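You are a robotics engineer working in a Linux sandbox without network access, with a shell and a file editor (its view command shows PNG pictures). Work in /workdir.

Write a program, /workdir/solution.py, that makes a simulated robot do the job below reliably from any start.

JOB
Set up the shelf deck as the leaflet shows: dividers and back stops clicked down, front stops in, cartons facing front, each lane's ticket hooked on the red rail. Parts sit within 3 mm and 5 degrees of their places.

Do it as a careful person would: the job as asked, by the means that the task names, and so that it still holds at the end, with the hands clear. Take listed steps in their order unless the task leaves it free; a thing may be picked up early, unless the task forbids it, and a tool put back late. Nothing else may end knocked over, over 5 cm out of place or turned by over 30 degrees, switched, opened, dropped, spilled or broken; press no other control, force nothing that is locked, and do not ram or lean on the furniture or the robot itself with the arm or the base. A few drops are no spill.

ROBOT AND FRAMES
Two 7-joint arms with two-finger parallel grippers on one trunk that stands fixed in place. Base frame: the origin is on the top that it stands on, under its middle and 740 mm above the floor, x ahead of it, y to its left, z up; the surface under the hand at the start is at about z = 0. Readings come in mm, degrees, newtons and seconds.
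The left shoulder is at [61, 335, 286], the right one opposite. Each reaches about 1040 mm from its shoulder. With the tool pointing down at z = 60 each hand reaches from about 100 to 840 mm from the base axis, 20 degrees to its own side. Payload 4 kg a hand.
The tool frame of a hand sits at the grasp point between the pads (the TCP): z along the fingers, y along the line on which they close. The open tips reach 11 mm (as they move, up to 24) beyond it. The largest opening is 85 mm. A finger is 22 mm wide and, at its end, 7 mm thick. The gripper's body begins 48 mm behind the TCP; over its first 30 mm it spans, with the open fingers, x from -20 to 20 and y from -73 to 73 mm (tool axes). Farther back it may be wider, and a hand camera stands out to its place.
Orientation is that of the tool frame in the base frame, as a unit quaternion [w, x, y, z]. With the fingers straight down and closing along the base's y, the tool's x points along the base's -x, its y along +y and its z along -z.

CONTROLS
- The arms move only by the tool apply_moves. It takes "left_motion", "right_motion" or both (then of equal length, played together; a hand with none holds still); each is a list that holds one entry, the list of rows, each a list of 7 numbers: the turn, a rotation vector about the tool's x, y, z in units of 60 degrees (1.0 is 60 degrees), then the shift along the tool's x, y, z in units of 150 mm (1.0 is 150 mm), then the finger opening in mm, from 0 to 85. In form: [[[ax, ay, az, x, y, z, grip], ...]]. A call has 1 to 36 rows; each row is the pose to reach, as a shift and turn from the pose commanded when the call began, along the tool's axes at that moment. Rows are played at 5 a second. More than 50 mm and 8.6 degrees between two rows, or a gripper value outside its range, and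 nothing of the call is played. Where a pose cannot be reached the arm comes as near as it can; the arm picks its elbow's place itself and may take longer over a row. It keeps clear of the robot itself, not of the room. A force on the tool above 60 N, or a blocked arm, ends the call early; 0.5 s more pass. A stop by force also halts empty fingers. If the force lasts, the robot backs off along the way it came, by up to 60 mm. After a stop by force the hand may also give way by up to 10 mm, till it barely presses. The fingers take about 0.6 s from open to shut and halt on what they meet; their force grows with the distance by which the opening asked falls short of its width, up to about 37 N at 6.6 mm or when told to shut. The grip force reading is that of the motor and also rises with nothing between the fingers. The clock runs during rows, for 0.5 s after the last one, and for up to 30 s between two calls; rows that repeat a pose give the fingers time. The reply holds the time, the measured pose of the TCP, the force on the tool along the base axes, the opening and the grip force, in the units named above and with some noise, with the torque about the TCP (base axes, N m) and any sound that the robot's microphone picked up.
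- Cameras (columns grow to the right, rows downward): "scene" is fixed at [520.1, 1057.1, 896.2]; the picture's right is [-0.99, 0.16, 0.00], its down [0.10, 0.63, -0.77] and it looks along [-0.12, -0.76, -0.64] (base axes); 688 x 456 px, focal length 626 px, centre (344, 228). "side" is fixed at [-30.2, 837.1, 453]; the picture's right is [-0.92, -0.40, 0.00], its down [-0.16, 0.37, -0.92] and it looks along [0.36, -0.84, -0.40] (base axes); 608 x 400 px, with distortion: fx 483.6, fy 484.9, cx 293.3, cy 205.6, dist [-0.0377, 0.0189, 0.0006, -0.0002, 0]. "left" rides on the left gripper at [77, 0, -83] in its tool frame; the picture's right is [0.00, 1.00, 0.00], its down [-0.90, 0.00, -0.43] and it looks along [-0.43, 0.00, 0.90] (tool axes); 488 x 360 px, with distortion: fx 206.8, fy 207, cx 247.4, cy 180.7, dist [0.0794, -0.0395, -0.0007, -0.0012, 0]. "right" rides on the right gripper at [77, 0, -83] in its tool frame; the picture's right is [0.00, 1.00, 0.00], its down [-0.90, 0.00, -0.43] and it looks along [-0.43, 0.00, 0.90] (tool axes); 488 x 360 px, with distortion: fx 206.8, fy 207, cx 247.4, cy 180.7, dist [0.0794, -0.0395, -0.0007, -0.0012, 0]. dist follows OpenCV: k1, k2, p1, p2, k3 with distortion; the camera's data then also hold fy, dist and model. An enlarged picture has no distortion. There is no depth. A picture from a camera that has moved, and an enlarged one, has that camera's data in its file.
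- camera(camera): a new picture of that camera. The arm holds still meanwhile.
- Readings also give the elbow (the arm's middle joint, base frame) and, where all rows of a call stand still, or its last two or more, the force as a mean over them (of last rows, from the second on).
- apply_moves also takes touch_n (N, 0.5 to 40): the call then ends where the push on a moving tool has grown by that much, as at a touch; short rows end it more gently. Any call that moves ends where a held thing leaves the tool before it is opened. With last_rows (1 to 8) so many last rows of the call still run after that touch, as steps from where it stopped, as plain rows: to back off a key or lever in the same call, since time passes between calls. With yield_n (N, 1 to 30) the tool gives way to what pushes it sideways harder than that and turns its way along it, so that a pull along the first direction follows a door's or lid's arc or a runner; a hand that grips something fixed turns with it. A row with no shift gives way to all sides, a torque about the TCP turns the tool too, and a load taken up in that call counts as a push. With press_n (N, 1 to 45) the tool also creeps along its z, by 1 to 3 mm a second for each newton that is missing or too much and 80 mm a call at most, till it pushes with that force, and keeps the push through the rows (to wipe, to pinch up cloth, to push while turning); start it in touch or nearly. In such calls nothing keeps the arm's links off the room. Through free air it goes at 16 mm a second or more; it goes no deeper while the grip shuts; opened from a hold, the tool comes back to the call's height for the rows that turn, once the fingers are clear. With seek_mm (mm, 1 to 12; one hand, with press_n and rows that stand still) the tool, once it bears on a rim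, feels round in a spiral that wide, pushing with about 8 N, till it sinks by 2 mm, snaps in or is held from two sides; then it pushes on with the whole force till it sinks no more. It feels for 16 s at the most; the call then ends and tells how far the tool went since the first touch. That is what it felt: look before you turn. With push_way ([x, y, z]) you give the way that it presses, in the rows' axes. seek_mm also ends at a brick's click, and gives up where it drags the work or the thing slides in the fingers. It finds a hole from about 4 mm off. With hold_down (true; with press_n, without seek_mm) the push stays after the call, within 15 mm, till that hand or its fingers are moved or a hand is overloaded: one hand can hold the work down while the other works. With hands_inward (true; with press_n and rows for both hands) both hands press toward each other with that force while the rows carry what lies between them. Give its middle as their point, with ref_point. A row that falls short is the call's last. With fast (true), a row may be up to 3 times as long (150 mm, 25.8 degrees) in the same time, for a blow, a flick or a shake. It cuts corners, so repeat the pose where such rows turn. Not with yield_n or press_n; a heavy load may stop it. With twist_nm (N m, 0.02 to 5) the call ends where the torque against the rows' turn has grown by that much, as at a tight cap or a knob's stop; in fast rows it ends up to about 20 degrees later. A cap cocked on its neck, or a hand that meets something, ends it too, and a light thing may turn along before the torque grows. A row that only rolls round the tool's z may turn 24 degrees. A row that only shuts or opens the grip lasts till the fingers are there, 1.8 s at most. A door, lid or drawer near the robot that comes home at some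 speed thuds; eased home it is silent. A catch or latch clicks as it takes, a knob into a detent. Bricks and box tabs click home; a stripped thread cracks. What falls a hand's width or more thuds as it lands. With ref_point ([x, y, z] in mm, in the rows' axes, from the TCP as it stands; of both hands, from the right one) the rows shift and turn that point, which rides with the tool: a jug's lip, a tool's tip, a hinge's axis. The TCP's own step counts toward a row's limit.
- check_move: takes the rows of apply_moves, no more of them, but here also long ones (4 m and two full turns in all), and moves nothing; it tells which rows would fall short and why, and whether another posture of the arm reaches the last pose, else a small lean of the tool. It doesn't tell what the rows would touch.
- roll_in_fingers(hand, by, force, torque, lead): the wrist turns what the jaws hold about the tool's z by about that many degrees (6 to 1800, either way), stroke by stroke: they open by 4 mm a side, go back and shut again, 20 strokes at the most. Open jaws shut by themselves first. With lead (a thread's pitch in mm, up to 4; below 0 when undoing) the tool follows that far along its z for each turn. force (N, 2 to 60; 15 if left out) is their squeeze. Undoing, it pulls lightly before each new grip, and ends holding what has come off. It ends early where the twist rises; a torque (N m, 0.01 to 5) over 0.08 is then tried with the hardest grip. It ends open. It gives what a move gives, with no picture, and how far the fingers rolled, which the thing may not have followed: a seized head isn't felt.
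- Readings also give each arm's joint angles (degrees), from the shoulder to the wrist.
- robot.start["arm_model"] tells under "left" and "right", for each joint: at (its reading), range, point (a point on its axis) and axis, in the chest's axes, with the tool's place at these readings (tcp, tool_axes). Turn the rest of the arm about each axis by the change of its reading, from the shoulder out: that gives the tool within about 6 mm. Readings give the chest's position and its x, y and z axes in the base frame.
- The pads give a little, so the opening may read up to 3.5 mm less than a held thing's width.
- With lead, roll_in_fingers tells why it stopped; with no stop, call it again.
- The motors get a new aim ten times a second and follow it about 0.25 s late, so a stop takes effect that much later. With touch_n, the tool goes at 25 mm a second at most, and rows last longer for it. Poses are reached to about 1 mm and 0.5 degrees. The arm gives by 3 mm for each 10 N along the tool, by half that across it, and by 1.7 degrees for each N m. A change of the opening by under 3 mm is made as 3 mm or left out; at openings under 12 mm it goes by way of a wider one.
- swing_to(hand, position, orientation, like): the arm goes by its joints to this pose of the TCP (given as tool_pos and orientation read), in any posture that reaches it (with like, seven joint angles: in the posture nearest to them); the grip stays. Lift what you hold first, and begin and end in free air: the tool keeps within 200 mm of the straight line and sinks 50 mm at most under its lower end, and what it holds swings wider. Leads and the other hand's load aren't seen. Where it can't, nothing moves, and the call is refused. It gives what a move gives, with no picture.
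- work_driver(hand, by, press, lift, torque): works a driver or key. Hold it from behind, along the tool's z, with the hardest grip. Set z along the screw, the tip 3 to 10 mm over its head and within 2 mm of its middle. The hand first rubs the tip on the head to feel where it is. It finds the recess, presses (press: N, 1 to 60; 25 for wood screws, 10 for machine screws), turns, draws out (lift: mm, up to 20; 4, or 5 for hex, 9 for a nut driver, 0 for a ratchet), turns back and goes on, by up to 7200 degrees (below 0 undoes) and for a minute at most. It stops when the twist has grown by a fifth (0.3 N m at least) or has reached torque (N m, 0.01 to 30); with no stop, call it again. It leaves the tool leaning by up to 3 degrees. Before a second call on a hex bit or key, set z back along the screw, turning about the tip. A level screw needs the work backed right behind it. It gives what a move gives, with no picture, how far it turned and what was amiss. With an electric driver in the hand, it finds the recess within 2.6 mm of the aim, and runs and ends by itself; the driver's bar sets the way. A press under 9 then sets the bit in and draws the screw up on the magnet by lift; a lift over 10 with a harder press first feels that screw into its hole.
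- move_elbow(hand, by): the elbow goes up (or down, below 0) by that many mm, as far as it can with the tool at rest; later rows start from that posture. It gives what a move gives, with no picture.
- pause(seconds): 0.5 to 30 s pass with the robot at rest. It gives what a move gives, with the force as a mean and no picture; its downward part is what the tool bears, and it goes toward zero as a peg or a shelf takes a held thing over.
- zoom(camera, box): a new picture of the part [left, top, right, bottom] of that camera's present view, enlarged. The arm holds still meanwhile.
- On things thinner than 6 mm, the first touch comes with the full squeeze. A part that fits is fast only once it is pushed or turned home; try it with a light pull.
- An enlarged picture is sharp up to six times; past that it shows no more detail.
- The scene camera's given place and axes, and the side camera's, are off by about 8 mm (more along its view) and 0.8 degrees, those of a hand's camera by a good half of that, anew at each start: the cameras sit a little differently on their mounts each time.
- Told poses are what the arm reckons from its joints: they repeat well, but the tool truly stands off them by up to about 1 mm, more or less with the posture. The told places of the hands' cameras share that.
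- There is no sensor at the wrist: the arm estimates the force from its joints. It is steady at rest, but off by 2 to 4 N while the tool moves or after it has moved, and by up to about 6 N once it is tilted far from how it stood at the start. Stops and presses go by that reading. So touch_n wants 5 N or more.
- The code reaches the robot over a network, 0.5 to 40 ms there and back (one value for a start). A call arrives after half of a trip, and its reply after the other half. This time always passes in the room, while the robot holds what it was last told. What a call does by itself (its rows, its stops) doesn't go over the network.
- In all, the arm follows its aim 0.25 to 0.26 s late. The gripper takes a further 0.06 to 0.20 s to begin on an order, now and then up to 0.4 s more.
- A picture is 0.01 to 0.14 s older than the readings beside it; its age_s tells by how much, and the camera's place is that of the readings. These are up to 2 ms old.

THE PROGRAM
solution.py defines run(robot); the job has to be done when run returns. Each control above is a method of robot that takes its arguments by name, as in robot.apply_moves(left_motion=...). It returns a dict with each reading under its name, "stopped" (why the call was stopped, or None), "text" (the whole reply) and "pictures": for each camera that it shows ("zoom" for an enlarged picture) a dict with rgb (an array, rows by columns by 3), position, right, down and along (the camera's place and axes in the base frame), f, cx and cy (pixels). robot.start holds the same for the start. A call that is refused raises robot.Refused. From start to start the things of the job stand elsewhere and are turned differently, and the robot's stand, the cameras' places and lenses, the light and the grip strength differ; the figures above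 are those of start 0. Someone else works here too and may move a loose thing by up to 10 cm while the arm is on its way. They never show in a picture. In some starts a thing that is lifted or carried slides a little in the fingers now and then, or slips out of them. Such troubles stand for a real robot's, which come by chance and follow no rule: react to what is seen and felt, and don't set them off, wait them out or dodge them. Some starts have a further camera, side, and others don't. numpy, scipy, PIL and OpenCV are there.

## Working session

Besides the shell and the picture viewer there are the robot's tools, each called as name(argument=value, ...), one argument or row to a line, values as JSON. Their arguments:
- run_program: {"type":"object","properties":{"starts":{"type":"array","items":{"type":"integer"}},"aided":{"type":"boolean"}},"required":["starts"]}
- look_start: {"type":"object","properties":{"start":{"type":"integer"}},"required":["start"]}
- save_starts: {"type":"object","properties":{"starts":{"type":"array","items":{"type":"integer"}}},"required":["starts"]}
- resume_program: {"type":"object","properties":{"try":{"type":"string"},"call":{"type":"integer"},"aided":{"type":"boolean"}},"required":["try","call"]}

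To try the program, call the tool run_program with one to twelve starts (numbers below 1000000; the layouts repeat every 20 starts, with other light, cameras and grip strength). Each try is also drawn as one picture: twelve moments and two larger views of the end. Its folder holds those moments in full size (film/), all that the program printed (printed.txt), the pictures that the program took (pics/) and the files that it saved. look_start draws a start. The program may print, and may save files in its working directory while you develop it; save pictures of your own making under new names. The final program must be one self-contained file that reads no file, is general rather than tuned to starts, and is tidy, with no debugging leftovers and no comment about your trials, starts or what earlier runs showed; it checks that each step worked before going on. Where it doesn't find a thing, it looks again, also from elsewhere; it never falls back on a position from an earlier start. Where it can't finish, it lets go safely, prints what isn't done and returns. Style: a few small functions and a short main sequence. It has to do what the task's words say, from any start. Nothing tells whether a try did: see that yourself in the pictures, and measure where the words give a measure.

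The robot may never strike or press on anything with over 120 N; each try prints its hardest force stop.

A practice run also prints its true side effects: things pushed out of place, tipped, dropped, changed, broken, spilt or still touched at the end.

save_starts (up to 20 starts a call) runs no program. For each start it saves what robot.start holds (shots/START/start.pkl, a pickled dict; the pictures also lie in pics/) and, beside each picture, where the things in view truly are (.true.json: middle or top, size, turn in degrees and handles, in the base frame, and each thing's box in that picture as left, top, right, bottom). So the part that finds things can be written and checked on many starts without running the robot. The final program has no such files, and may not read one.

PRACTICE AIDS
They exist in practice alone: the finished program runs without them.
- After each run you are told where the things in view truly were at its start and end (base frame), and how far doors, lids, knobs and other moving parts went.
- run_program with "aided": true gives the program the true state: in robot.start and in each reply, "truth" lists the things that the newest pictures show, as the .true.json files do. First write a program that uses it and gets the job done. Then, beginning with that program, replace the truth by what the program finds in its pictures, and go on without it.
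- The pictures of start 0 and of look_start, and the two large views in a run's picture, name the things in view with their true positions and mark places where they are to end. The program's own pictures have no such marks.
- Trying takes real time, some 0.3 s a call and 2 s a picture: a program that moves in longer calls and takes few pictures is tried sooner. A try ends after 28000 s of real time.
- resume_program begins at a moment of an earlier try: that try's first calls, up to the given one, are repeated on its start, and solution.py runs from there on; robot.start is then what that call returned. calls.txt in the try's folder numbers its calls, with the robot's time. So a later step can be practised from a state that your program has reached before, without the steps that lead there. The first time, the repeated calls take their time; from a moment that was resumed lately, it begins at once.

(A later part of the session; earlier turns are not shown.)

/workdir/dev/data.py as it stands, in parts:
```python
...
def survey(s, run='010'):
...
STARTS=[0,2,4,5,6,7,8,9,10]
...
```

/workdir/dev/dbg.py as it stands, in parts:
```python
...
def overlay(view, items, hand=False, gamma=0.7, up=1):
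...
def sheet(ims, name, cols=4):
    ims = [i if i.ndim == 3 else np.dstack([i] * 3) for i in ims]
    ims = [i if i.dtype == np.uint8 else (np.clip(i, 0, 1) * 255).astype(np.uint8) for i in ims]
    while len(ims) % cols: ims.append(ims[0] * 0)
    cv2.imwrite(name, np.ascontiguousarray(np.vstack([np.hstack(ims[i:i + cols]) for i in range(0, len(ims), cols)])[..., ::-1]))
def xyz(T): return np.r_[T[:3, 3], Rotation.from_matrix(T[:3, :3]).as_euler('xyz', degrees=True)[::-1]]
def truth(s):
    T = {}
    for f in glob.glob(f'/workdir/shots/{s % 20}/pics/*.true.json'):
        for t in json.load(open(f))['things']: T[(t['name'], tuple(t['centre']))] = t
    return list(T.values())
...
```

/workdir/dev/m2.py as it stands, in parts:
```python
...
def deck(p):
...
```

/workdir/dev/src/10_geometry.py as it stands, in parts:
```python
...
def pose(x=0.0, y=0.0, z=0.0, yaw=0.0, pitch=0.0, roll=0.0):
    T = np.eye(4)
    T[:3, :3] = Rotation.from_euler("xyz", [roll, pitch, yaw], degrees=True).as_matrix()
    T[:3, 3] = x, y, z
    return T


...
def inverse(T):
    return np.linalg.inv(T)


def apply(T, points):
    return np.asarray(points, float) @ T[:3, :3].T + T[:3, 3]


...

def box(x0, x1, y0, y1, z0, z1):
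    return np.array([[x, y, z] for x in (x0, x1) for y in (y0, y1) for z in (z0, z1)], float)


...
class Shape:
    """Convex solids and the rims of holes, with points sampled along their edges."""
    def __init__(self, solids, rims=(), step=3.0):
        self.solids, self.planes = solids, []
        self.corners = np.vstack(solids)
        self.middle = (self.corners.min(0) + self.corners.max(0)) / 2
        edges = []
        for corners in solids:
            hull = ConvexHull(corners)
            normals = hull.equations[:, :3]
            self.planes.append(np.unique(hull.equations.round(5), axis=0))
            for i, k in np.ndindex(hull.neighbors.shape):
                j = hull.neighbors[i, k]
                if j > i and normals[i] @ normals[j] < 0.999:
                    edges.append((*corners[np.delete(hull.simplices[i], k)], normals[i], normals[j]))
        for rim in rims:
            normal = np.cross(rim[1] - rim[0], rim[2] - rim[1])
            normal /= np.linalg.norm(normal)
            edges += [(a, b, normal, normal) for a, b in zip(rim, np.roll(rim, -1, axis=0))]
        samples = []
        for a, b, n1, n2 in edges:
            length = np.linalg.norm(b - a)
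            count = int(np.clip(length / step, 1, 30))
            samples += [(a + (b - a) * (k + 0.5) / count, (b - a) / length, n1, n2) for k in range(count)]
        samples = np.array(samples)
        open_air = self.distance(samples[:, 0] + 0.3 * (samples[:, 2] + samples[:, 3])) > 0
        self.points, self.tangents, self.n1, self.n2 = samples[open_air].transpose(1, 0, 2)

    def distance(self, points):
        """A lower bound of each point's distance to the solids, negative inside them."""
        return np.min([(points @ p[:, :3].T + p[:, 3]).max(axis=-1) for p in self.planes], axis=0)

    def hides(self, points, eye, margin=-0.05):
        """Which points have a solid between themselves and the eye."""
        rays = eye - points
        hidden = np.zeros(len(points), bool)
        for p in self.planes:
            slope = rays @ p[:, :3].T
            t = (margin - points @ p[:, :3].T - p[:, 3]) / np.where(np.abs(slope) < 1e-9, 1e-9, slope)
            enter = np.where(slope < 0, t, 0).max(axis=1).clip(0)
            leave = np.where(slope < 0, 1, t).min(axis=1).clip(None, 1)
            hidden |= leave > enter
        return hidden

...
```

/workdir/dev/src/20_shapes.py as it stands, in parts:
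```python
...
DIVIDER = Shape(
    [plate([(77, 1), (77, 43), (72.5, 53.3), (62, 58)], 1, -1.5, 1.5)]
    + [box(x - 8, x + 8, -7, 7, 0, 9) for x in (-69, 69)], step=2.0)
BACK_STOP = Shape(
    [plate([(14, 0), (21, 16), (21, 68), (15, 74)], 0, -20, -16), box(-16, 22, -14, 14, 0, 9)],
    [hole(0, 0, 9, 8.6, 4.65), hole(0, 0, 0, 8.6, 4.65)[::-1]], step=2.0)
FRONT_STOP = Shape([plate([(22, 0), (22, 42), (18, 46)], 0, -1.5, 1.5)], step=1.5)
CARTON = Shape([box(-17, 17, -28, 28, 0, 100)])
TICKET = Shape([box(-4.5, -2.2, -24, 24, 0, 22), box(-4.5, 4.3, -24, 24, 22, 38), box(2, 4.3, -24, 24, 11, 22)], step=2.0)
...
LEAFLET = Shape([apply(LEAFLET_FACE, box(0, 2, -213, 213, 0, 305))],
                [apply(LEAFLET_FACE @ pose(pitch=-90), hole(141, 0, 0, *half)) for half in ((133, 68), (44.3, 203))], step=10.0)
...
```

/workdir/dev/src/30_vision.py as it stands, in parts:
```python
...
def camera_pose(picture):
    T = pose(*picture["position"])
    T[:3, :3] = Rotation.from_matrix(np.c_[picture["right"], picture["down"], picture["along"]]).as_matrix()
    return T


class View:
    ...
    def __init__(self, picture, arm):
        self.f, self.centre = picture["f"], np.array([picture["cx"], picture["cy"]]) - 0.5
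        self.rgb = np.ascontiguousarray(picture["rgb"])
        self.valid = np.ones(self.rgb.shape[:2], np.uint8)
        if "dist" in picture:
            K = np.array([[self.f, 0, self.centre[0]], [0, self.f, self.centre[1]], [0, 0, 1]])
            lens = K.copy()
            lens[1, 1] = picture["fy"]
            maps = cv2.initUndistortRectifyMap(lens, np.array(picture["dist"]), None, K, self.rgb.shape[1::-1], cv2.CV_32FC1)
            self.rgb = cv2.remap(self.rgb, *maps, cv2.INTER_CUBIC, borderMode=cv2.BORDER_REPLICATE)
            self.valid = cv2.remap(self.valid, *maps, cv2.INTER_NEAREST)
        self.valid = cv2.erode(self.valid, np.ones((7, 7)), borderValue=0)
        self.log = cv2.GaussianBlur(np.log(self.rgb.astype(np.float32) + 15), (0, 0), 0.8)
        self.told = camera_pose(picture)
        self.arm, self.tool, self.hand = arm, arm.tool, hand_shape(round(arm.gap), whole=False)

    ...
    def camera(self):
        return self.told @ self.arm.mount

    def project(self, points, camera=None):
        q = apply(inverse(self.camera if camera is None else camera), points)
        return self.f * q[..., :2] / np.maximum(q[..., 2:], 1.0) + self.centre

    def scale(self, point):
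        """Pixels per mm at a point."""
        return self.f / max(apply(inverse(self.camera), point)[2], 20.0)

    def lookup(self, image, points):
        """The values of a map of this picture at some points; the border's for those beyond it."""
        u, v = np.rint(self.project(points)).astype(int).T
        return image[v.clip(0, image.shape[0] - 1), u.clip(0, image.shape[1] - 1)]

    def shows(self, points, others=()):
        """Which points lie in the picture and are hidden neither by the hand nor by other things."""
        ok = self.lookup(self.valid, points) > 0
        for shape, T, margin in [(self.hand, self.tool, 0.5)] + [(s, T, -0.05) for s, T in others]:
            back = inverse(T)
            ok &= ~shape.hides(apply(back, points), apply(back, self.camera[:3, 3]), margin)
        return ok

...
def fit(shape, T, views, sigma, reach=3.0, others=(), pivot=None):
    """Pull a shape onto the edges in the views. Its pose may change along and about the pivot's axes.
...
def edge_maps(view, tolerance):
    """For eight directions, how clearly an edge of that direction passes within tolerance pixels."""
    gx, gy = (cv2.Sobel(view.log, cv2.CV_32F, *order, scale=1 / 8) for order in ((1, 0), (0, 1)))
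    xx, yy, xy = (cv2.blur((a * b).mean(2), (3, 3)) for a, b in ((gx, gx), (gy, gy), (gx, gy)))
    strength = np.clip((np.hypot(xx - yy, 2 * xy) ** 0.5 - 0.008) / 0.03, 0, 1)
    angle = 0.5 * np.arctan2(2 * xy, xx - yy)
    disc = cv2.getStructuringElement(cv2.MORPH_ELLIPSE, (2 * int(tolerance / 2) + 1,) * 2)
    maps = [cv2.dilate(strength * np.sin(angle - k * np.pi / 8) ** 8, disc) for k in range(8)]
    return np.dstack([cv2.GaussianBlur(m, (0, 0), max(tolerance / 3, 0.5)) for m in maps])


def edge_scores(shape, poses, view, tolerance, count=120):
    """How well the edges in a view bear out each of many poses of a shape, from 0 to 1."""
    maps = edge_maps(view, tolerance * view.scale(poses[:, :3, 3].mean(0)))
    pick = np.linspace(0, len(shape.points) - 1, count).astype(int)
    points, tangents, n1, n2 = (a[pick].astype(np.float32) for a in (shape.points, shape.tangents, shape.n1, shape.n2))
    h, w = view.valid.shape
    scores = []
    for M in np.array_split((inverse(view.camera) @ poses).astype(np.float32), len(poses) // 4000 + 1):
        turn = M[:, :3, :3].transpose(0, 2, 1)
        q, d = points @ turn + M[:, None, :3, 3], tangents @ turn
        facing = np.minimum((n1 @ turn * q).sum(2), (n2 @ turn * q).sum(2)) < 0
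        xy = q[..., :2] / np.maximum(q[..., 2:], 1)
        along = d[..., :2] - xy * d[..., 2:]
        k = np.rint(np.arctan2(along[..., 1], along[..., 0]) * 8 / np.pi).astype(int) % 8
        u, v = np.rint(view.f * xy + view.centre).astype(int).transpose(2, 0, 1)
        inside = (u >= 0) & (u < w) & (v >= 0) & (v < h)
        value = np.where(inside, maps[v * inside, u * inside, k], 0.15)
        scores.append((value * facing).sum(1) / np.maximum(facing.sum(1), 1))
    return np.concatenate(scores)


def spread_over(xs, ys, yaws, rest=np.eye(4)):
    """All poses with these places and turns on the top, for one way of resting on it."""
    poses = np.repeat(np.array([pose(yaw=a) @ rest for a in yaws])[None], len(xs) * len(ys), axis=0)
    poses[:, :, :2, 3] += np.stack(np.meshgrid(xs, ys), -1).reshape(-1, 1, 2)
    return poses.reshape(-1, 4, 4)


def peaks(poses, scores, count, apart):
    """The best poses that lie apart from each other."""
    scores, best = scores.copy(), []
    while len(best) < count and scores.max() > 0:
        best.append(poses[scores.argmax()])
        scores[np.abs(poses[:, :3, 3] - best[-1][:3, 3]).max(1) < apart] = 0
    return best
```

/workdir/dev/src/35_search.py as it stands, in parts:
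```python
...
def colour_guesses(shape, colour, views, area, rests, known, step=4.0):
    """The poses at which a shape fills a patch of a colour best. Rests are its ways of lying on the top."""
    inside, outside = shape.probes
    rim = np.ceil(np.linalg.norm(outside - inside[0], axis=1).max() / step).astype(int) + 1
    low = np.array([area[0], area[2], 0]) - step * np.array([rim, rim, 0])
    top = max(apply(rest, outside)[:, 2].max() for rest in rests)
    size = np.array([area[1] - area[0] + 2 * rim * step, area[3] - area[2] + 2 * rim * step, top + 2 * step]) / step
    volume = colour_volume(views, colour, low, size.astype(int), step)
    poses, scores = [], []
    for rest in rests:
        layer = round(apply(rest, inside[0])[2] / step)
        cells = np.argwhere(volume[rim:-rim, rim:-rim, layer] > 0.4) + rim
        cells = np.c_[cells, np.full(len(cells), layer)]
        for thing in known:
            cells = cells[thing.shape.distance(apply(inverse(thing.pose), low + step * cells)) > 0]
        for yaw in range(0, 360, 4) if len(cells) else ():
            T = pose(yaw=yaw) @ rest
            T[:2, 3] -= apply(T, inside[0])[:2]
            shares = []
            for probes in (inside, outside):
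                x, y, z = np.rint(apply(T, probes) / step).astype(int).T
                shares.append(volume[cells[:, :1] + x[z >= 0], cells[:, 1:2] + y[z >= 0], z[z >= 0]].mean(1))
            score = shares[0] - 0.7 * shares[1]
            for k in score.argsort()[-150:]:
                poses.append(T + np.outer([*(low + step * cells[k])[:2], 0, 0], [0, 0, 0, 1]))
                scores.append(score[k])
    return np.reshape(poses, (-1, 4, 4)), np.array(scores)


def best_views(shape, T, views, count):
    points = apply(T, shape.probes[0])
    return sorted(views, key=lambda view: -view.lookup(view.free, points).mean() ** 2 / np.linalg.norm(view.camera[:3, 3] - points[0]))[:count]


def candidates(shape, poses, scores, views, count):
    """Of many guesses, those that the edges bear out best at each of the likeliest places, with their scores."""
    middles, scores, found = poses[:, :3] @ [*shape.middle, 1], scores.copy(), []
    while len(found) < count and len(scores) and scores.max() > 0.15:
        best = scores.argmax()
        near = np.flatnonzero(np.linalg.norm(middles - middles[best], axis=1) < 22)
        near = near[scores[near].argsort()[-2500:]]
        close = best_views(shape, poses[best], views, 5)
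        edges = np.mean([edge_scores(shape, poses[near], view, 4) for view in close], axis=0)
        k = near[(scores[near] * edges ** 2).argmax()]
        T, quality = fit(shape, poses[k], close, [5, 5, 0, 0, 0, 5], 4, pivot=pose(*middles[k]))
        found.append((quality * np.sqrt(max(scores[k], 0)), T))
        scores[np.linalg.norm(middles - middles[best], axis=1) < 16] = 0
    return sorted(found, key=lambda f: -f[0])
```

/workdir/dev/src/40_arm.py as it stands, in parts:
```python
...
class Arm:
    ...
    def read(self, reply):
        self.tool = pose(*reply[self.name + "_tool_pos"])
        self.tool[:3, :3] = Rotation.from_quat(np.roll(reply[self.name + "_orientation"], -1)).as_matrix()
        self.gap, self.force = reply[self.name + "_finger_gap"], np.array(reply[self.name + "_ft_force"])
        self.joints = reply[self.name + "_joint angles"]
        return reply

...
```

View /workdir/view/a.png

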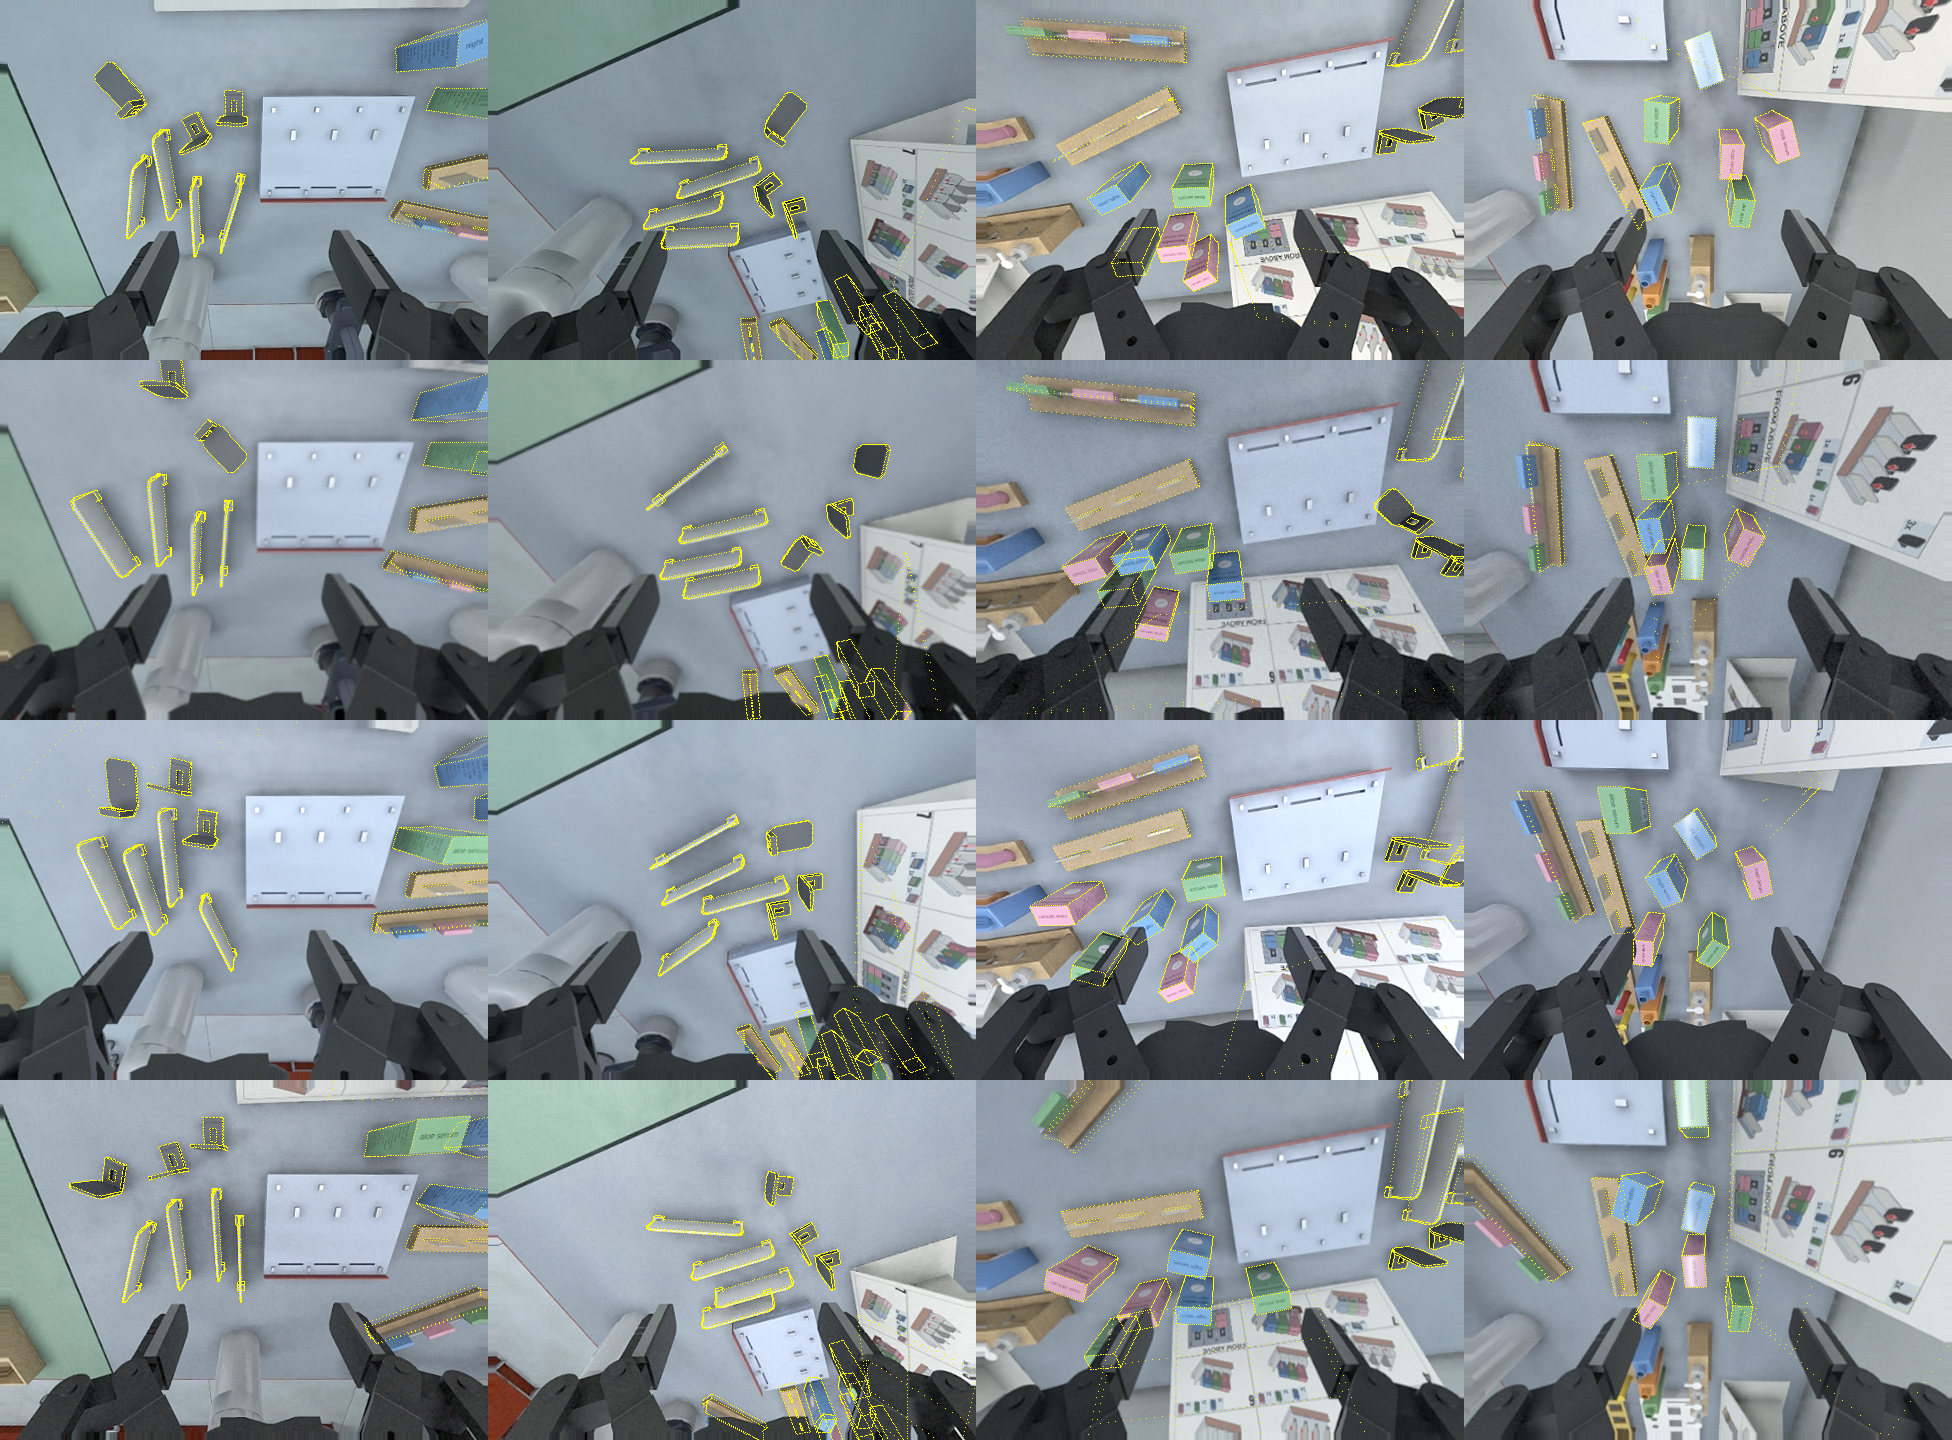

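```bash
cd /workdir; cat > dev/t9.py <<'EOF'
import sys; sys.path.insert(0,'dev')
from data import *
faces={'front':(pose(-17,0,50,0),28,50),'back':(pose(17,0,50,180),28,50),'left':(pose(0,28,50,-90),17,50),'right':(pose(0,-28,50,90),17,50),'top':(pose(0,0,100,pitch=90),28,17)}
best={}
for s in (0,5,6,7,8):
    D,w,z=survey(s); V=w['left']+w['right']+z['left']+z['right']
    C=[pose(*t['centre'][:2],0,t['yaw']+90) for t in truth(s) if t['name']=='serum carton']
    for i,P in enumerate(C):
        P,q=fit(CARTON,P,best_views(CARTON,P,w['right'],4),[3,3,0,0,0,3],3)
        for k,(F,a,b) in faces.items():
            ys,zs=np.meshgrid(np.arange(a,-a,-.25),np.arange(b,-b,-.25)); pts=apply(P@F,np.dstack([0*ys,ys,zs]))
            for v in V:
                e=apply(inverse(P@F),v.camera[:3,3]); sc=-e[0]/np.linalg.norm(e)*v.scale(P[:3,3])
                if sc>best.get(k,[0])[0] and v.shows(pts[::20,::20].reshape(-1,3),[(CARTON,Q) for j,Q in enumerate(C) if j!=i]).all():
                    best[k]=(sc,cv2.remap(v.rgb,v.project(pts).astype(np.float32),None,cv2.INTER_CUBIC))
row=[np.pad(best[k][1],((0,400-best[k][1].shape[0]),(0,8),(0,0))) for k in faces]
D,w,z=survey(5)
ims=[]
for v in (w['left'][3],w['right'][4]):
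    ims.append(np.pad(overlay(v,[(Shape([box(-45,45,-45,45,0,100)]),np.eye(4)),(Shape([box(-50,50,-50,50,0,330)]),pose(60,-330))]),((0,40),(0,0),(0,0))))
sheet([np.hstack(row+ims)],'view/a.png',1)
EOF
python3 dev/t9.py
```

```text
(no output)
```

View /workdir/view/a.png

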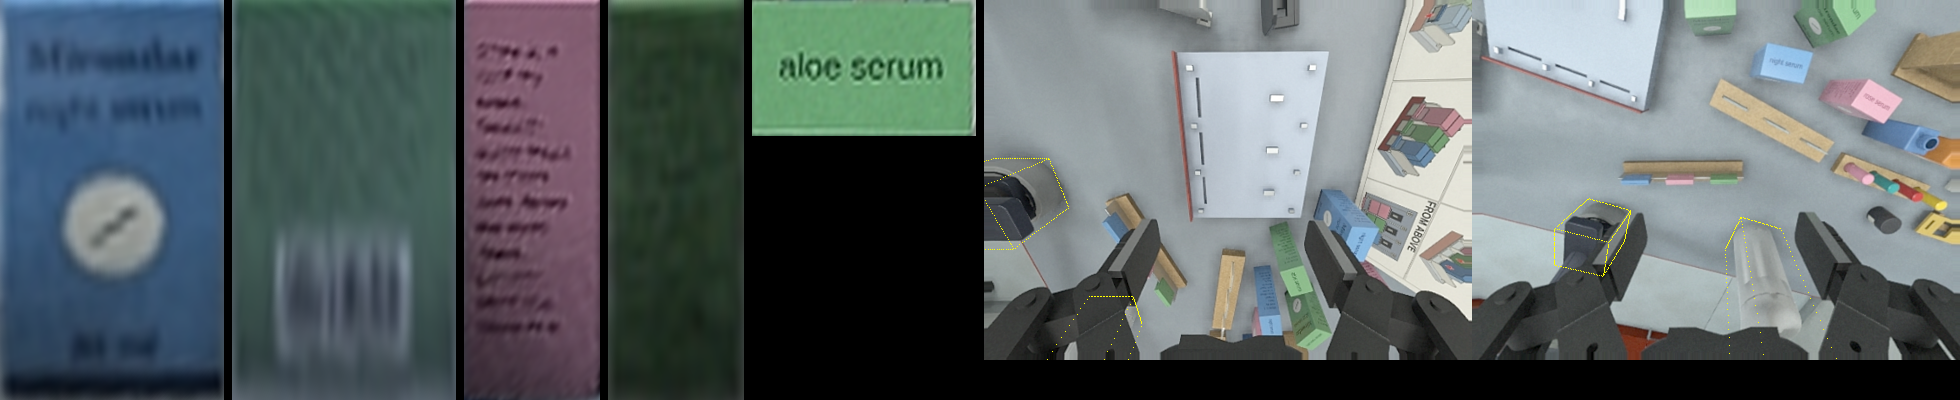

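```bash
cd /workdir; python3 - <<'EOF'
p='/workdir/dev/src/10_geometry.py'
s=open(p).read()
s=s.replace('''    def hides(self, points''','''    def nearest(self, points, limit):
        """The least distance of some points to the solids, if under a limit."""
        near = (np.abs(points - self.middle) < self.half + limit).all(1)
        return min(limit, self.distance(points[near]).min()) if near.any() else limit

    def hides(self, points''')
s=s.replace('''        self.middle = (self.corners.min(0) + self.corners.max(0)) / 2
''','''        self.half = np.ptp(self.corners, axis=0) / 2
        self.middle = self.corners.min(0) + self.half
''')
s=s.replace('''samples[open_air].transpose(1, 0, 2)
''','''samples[open_air].transpose(1, 0, 2)
        self.frame = np.vstack([self.corners, self.points])
''')
s=s.replace('''def box(x0''','''def raised(T, by):
    return pose(z=by) @ T


def box(x0''')
s+='''

def gap_between(shape, T, bodies, limit):
    """The least distance, if under a limit, from a shape at a pose to bodies, each a shape and its pose."""
    for other, U in bodies:
        M = inverse(U) @ T
        if np.linalg.norm(apply(M, shape.middle) - other.middle) < np.linalg.norm(shape.half) + np.linalg.norm(other.half) + limit:
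            limit = shape.nearest(apply(inverse(M), other.frame), other.nearest(apply(M, shape.frame), max(limit, 0)))
            if limit <= 0:
                return 0.0
    return limit


def resting_poses(shape):
    """The ways in which a shape can lie on a top."""
    hull, areas = ConvexHull(shape.corners), {}
    for corners, plane in zip(shape.corners[hull.simplices], hull.equations.round(3)):
        areas[tuple(plane)] = areas.get(tuple(plane), 0) + np.linalg.norm(np.cross(*(corners[1:] - corners[0]))) / 2
    rests = []
    for plane in (plane for plane, area in areas.items() if area > 0.04 * hull.area):
        rests.append(pose(z=-plane[3]))
        rests[-1][:3, :3] = Rotation.align_vectors([[0, 0, -1]], [plane[:3]])[0].as_matrix()
    return rests
'''
open(p,'w').write(s)

p='/workdir/dev/src/30_vision.py'
s=open(p).read()
s=s.replace('''        self.told = camera_pose(picture)
''','''        self.told, self.edge_maps = camera_pose(picture), {}
''')
s=s.replace('''    maps = edge_maps(view, tolerance * view.scale(poses[:, :3, 3].mean(0)))
''','''    pixels = round(tolerance * view.scale(poses[:, :3, 3].mean(0)))
    if pixels not in view.edge_maps:
        view.edge_maps[pixels] = edge_maps(view, pixels)
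    maps = view.edge_maps[pixels]
''')
s=s.replace('count=120):','count=100):')
s=s.replace('''    return np.dstack([cv2.GaussianBlur(m, (0, 0), max(tolerance / 3, 0.5)) for m in maps])''','''    return np.dstack([cv2.GaussianBlur(m, (0, 0), max(tolerance / 3, 0.5)) for m in maps]).astype(np.float16)''')
s=s.replace('''    angle = 0.5 * np.arctan2(2 * xy, xx - yy)
''','''    angle = 0.5 * np.arctan2(2 * xy, xx - yy)
''').replace("strength * np.sin(angle - k * np.pi / 8) ** 8","strength * np.square(np.square(np.square(np.sin(angle - k * np.pi / 8))))")
s=s[:s.index('def peaks(')].rstrip()+'\n'
open(p,'w').write(s)

p='/workdir/dev/src/35_search.py'
s=open(p).read()
s=s.replace('''        for thing in known:
            cells = cells[thing.shape.distance(apply(inverse(thing.pose), low + step * cells)) > 0]''','''        for other, T in known:
            cells = cells[other.distance(apply(inverse(T), low + step * cells)) > 0]''')
a=s.index('def candidates(')
s=s[:a]+'''def edge_guesses(shape, views, area, rests, yaws, step):
    """Poses all over an area, with how well the edges in the views bear them out."""
    poses = np.vstack([spread_over(np.arange(*area[:2], step), np.arange(*area[2:], step), yaws, rest) for rest in rests])
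    return poses, np.mean([edge_scores(shape, poses, view, step) for view in views], axis=0)


def candidates(shape, poses, scores, views, count, known=(), sigma=ON_TOP, reach=4):
    """Of many guesses, the one that fits best at each of the likeliest places, with its merit; the best come first."""
    middles, scores, found = poses[:, :3] @ [*shape.middle, 1], scores.copy(), []
    while len(found) < count and len(scores) and scores.max() > 0.15:
        distances = np.linalg.norm(middles - middles[scores.argmax()], axis=1)
        near = np.flatnonzero(distances < 22)
        near = near[scores[near].argsort()[-1500:]]
        close = best_views(shape, poses[near[-1]], views, 5)
        edges = np.mean([edge_scores(shape, poses[near], view, reach) for view in close[:4]], axis=0)
        k = near[(scores[near] * edges ** 2).argmax()]
        T, quality = fit(shape, poses[k], close, sigma, reach, known, pose(*middles[k]))
        found.append((quality * np.sqrt(max(scores[k], 0)), T))
        scores[distances < 16] = 0
    return sorted(found, key=lambda f: -f[0])


def print_match(faces, T, views, others):
    """How well pale marks on a thing's faces, each given as points and which of them are marked, show in the views."""
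    total = 0.0
    for points, normal, marked in faces:
        points = apply(T, points)
        for view in views:
            ray = view.camera[:3, 3] - points.mean(0)
            facing = T[:3, :3] @ normal @ ray / np.linalg.norm(ray)
            seen = view.shows(points, others) if facing > 0.15 else np.zeros(len(points), bool)
            if min((seen & marked).sum(), (seen & ~marked).sum()) > 10:
                tint = view.lookup(view.log, points[seen])
                tint -= tint.mean(1, keepdims=True)
                odd = np.linalg.norm(tint - np.median(tint[~marked[seen]], axis=0), axis=1)
                total += facing * seen.mean() * np.corrcoef(odd, marked[seen])[0, 1]
    return total
'''
s='ON_TOP = (5, 5, 0, 0, 0, 5)\n\n\n'+s
open(p,'w').write(s)
EOF
cat > dev/t10.py <<'EOF'
import sys; sys.path.insert(0,'dev')
from data import *
for sh in (DIVIDER,BACK_STOP,FRONT_STOP,CARTON,TICKET): print([xyz(r)[2:].round().tolist() for r in resting_poses(sh)])
ims=[]
for s in STARTS[:8]:
    D,w,z=survey(s); deck=D[0]; x,y=deck[:2,3]; t=time.time()
    V=[w['left'][i] for i in (0,1,3)]
    G=edge_guesses(LEAFLET,V,(x+120,x+330,y-250,y+250),[np.eye(4)],range(-25,26,3),10)
    C=candidates(LEAFLET,*G,w['left'][:6]+w['right'],3,sigma=(10,10,0,0,0,3),reach=10)
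    print(s,[(round(q,2),xyz(T)[[0,1,3]].round(1).tolist()) for q,T in C],round(time.time()-t,1))
    ims.append(overlay(z['left'][-1],[(LEAFLET,C[0][1],(255,0,0))]))
sheet(ims,'view/a.png')
EOF
python3 dev/t10.py
```

```text
[[0.0, 0.0, 0.0, 0.0], [7.0, 0.0, 0.0, -90.0], [8.0, 0.0, 0.0, -97.0], [7.0, 0.0, 0.0, 90.0], [8.0, 0.0, 0.0, 97.0]]
[[0.0, 0.0, 0.0, 0.0], [18.0, -10.0, 10.0, -90.0], [20.0, 0.0, -90.0, 0.0], [24.0, 180.0, 60.0, 180.0], [18.0, 10.0, 10.0, 90.0]]
[[1.0, 0.0, 90.0, -0.0], [1.0, 0.0, -90.0, 0.0]]
[[0.0, 0.0, 0.0, 0.0], [28.0, 0.0, 0.0, 90.0], [17.0, 0.0, 90.0, -0.0], [17.0, 0.0, -90.0, 0.0], [28.0, 0.0, 0.0, -90.0], [100.0, 180.0, 0.0, 180.0]]
[[4.0, 0.0, -90.0, 0.0], [38.0, 180.0, 0.0, 180.0], [24.0, 0.0, 0.0, 90.0], [4.0, 0.0, 90.0, -0.0], [24.0, 0.0, 0.0, -90.0], [-2.0, 0.0, 59.0, 0.0]]
0 [(np.float64(0.56), [552.6, 119.6, 0.8]), (np.float64(0.43), [553.4, 50.9, 0.8]), (np.float64(0.39), [553.7, 31.8, 0.4])] 1.5
2 [(np.float64(0.44), [566.3, 187.5, 1.1]), (np.float64(0.35), [570.7, 51.5, 0.4]), (np.float64(0.31), [569.4, 120.7, 1.1])] 1.3
4 [(np.float64(0.52), [540.8, 51.8, -3.8]), (np.float64(0.36), [544.6, 109.9, -3.7]), (np.float64(0.33), [543.0, 84.8, -3.6])] 1.3
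5 [(np.float64(0.43), [533.8, 84.9, 1.7]), (np.float64(0.35), [536.0, 33.8, 0.6]), (np.float64(0.34), [534.3, 119.7, 1.1])] 1.4
6 [(np.float64(0.57), [539.5, 118.1, 1.9]), (np.float64(0.33), [536.8, 164.7, 0.8]), (np.float64(0.33), [536.8, 164.7, 0.8])] 1.2
7 [(np.float64(0.52), [522.5, 168.4, -0.2]), (np.float64(0.36), [524.4, 78.7, 0.4]), (np.float64(0.36), [524.3, 67.2, 0.6])] 1.3
8 [(np.float64(0.51), [541.2, 164.4, -5.8]), (np.float64(0.49), [540.2, 164.1, -6.1]), (np.float64(0.32), [527.1, 25.4, -5.7])] 1.3
9 [(np.float64(0.46), [555.3, 150.9, -2.6]), (np.float64(0.37), [552.0, 82.2, -2.5]), (np.float64(0.36), [554.3, 132.2, -2.6])] 1.3<sys>:0: UserWarning: Gimbal lock detected. Setting third angle to zero since it is not possible to uniquely determine all angles.
```

```bash
cd /workdir; ls; ls dev dev/src runs; wc -l dev/src/*.py; cat dev/build.sh
```

```text
dev
pics
runs
shots
solution.py
start0
view
dev:
build.sh
data.py
dbg.py
deck0.pkl
ex1.py
ex2.py
ex3.py
ex4.py
ex5.py
ex6.py
fitdev.py
lib0.py
m1.py
m2.py
m3.py
m4.py
mont.py
src
t1.py
t10.py
t2.py
t3.py
t4.py
t5.py
t6.py
t7.py
t8.py
t9.py
tools.py

dev/src:
10_geometry.py
20_shapes.py
30_vision.py
35_search.py
40_arm.py

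runs:
002_start16
003_start0
004_start2
005_start0
006_start0
007_start0
008_start3
009_start3
010_start0
010_start1
010_start10
010_start2
010_start4
010_start5
010_start6
010_start7
010_start8
010_start9
  155 dev/src/10_geometry.py
   60 dev/src/20_shapes.py
  179 dev/src/30_vision.py
   86 dev/src/35_search.py
   94 dev/src/40_arm.py
  574 total
#!/bin/sh
# concatenates the program's parts, plus optional development files, into solution.py
cd /workdir
python3 - "$@" <<'PY'
import glob, sys
parts = [open(f).read().strip("\n") for f in sorted(glob.glob("dev/src/*.py")) + sys.argv[1:]]
text = "\n\n\n".join(parts) + "\n"
compile(text, "solution.py", "exec")
open("solution.py", "w").write(text)
print(len(text.splitlines()), "lines")
PY
```

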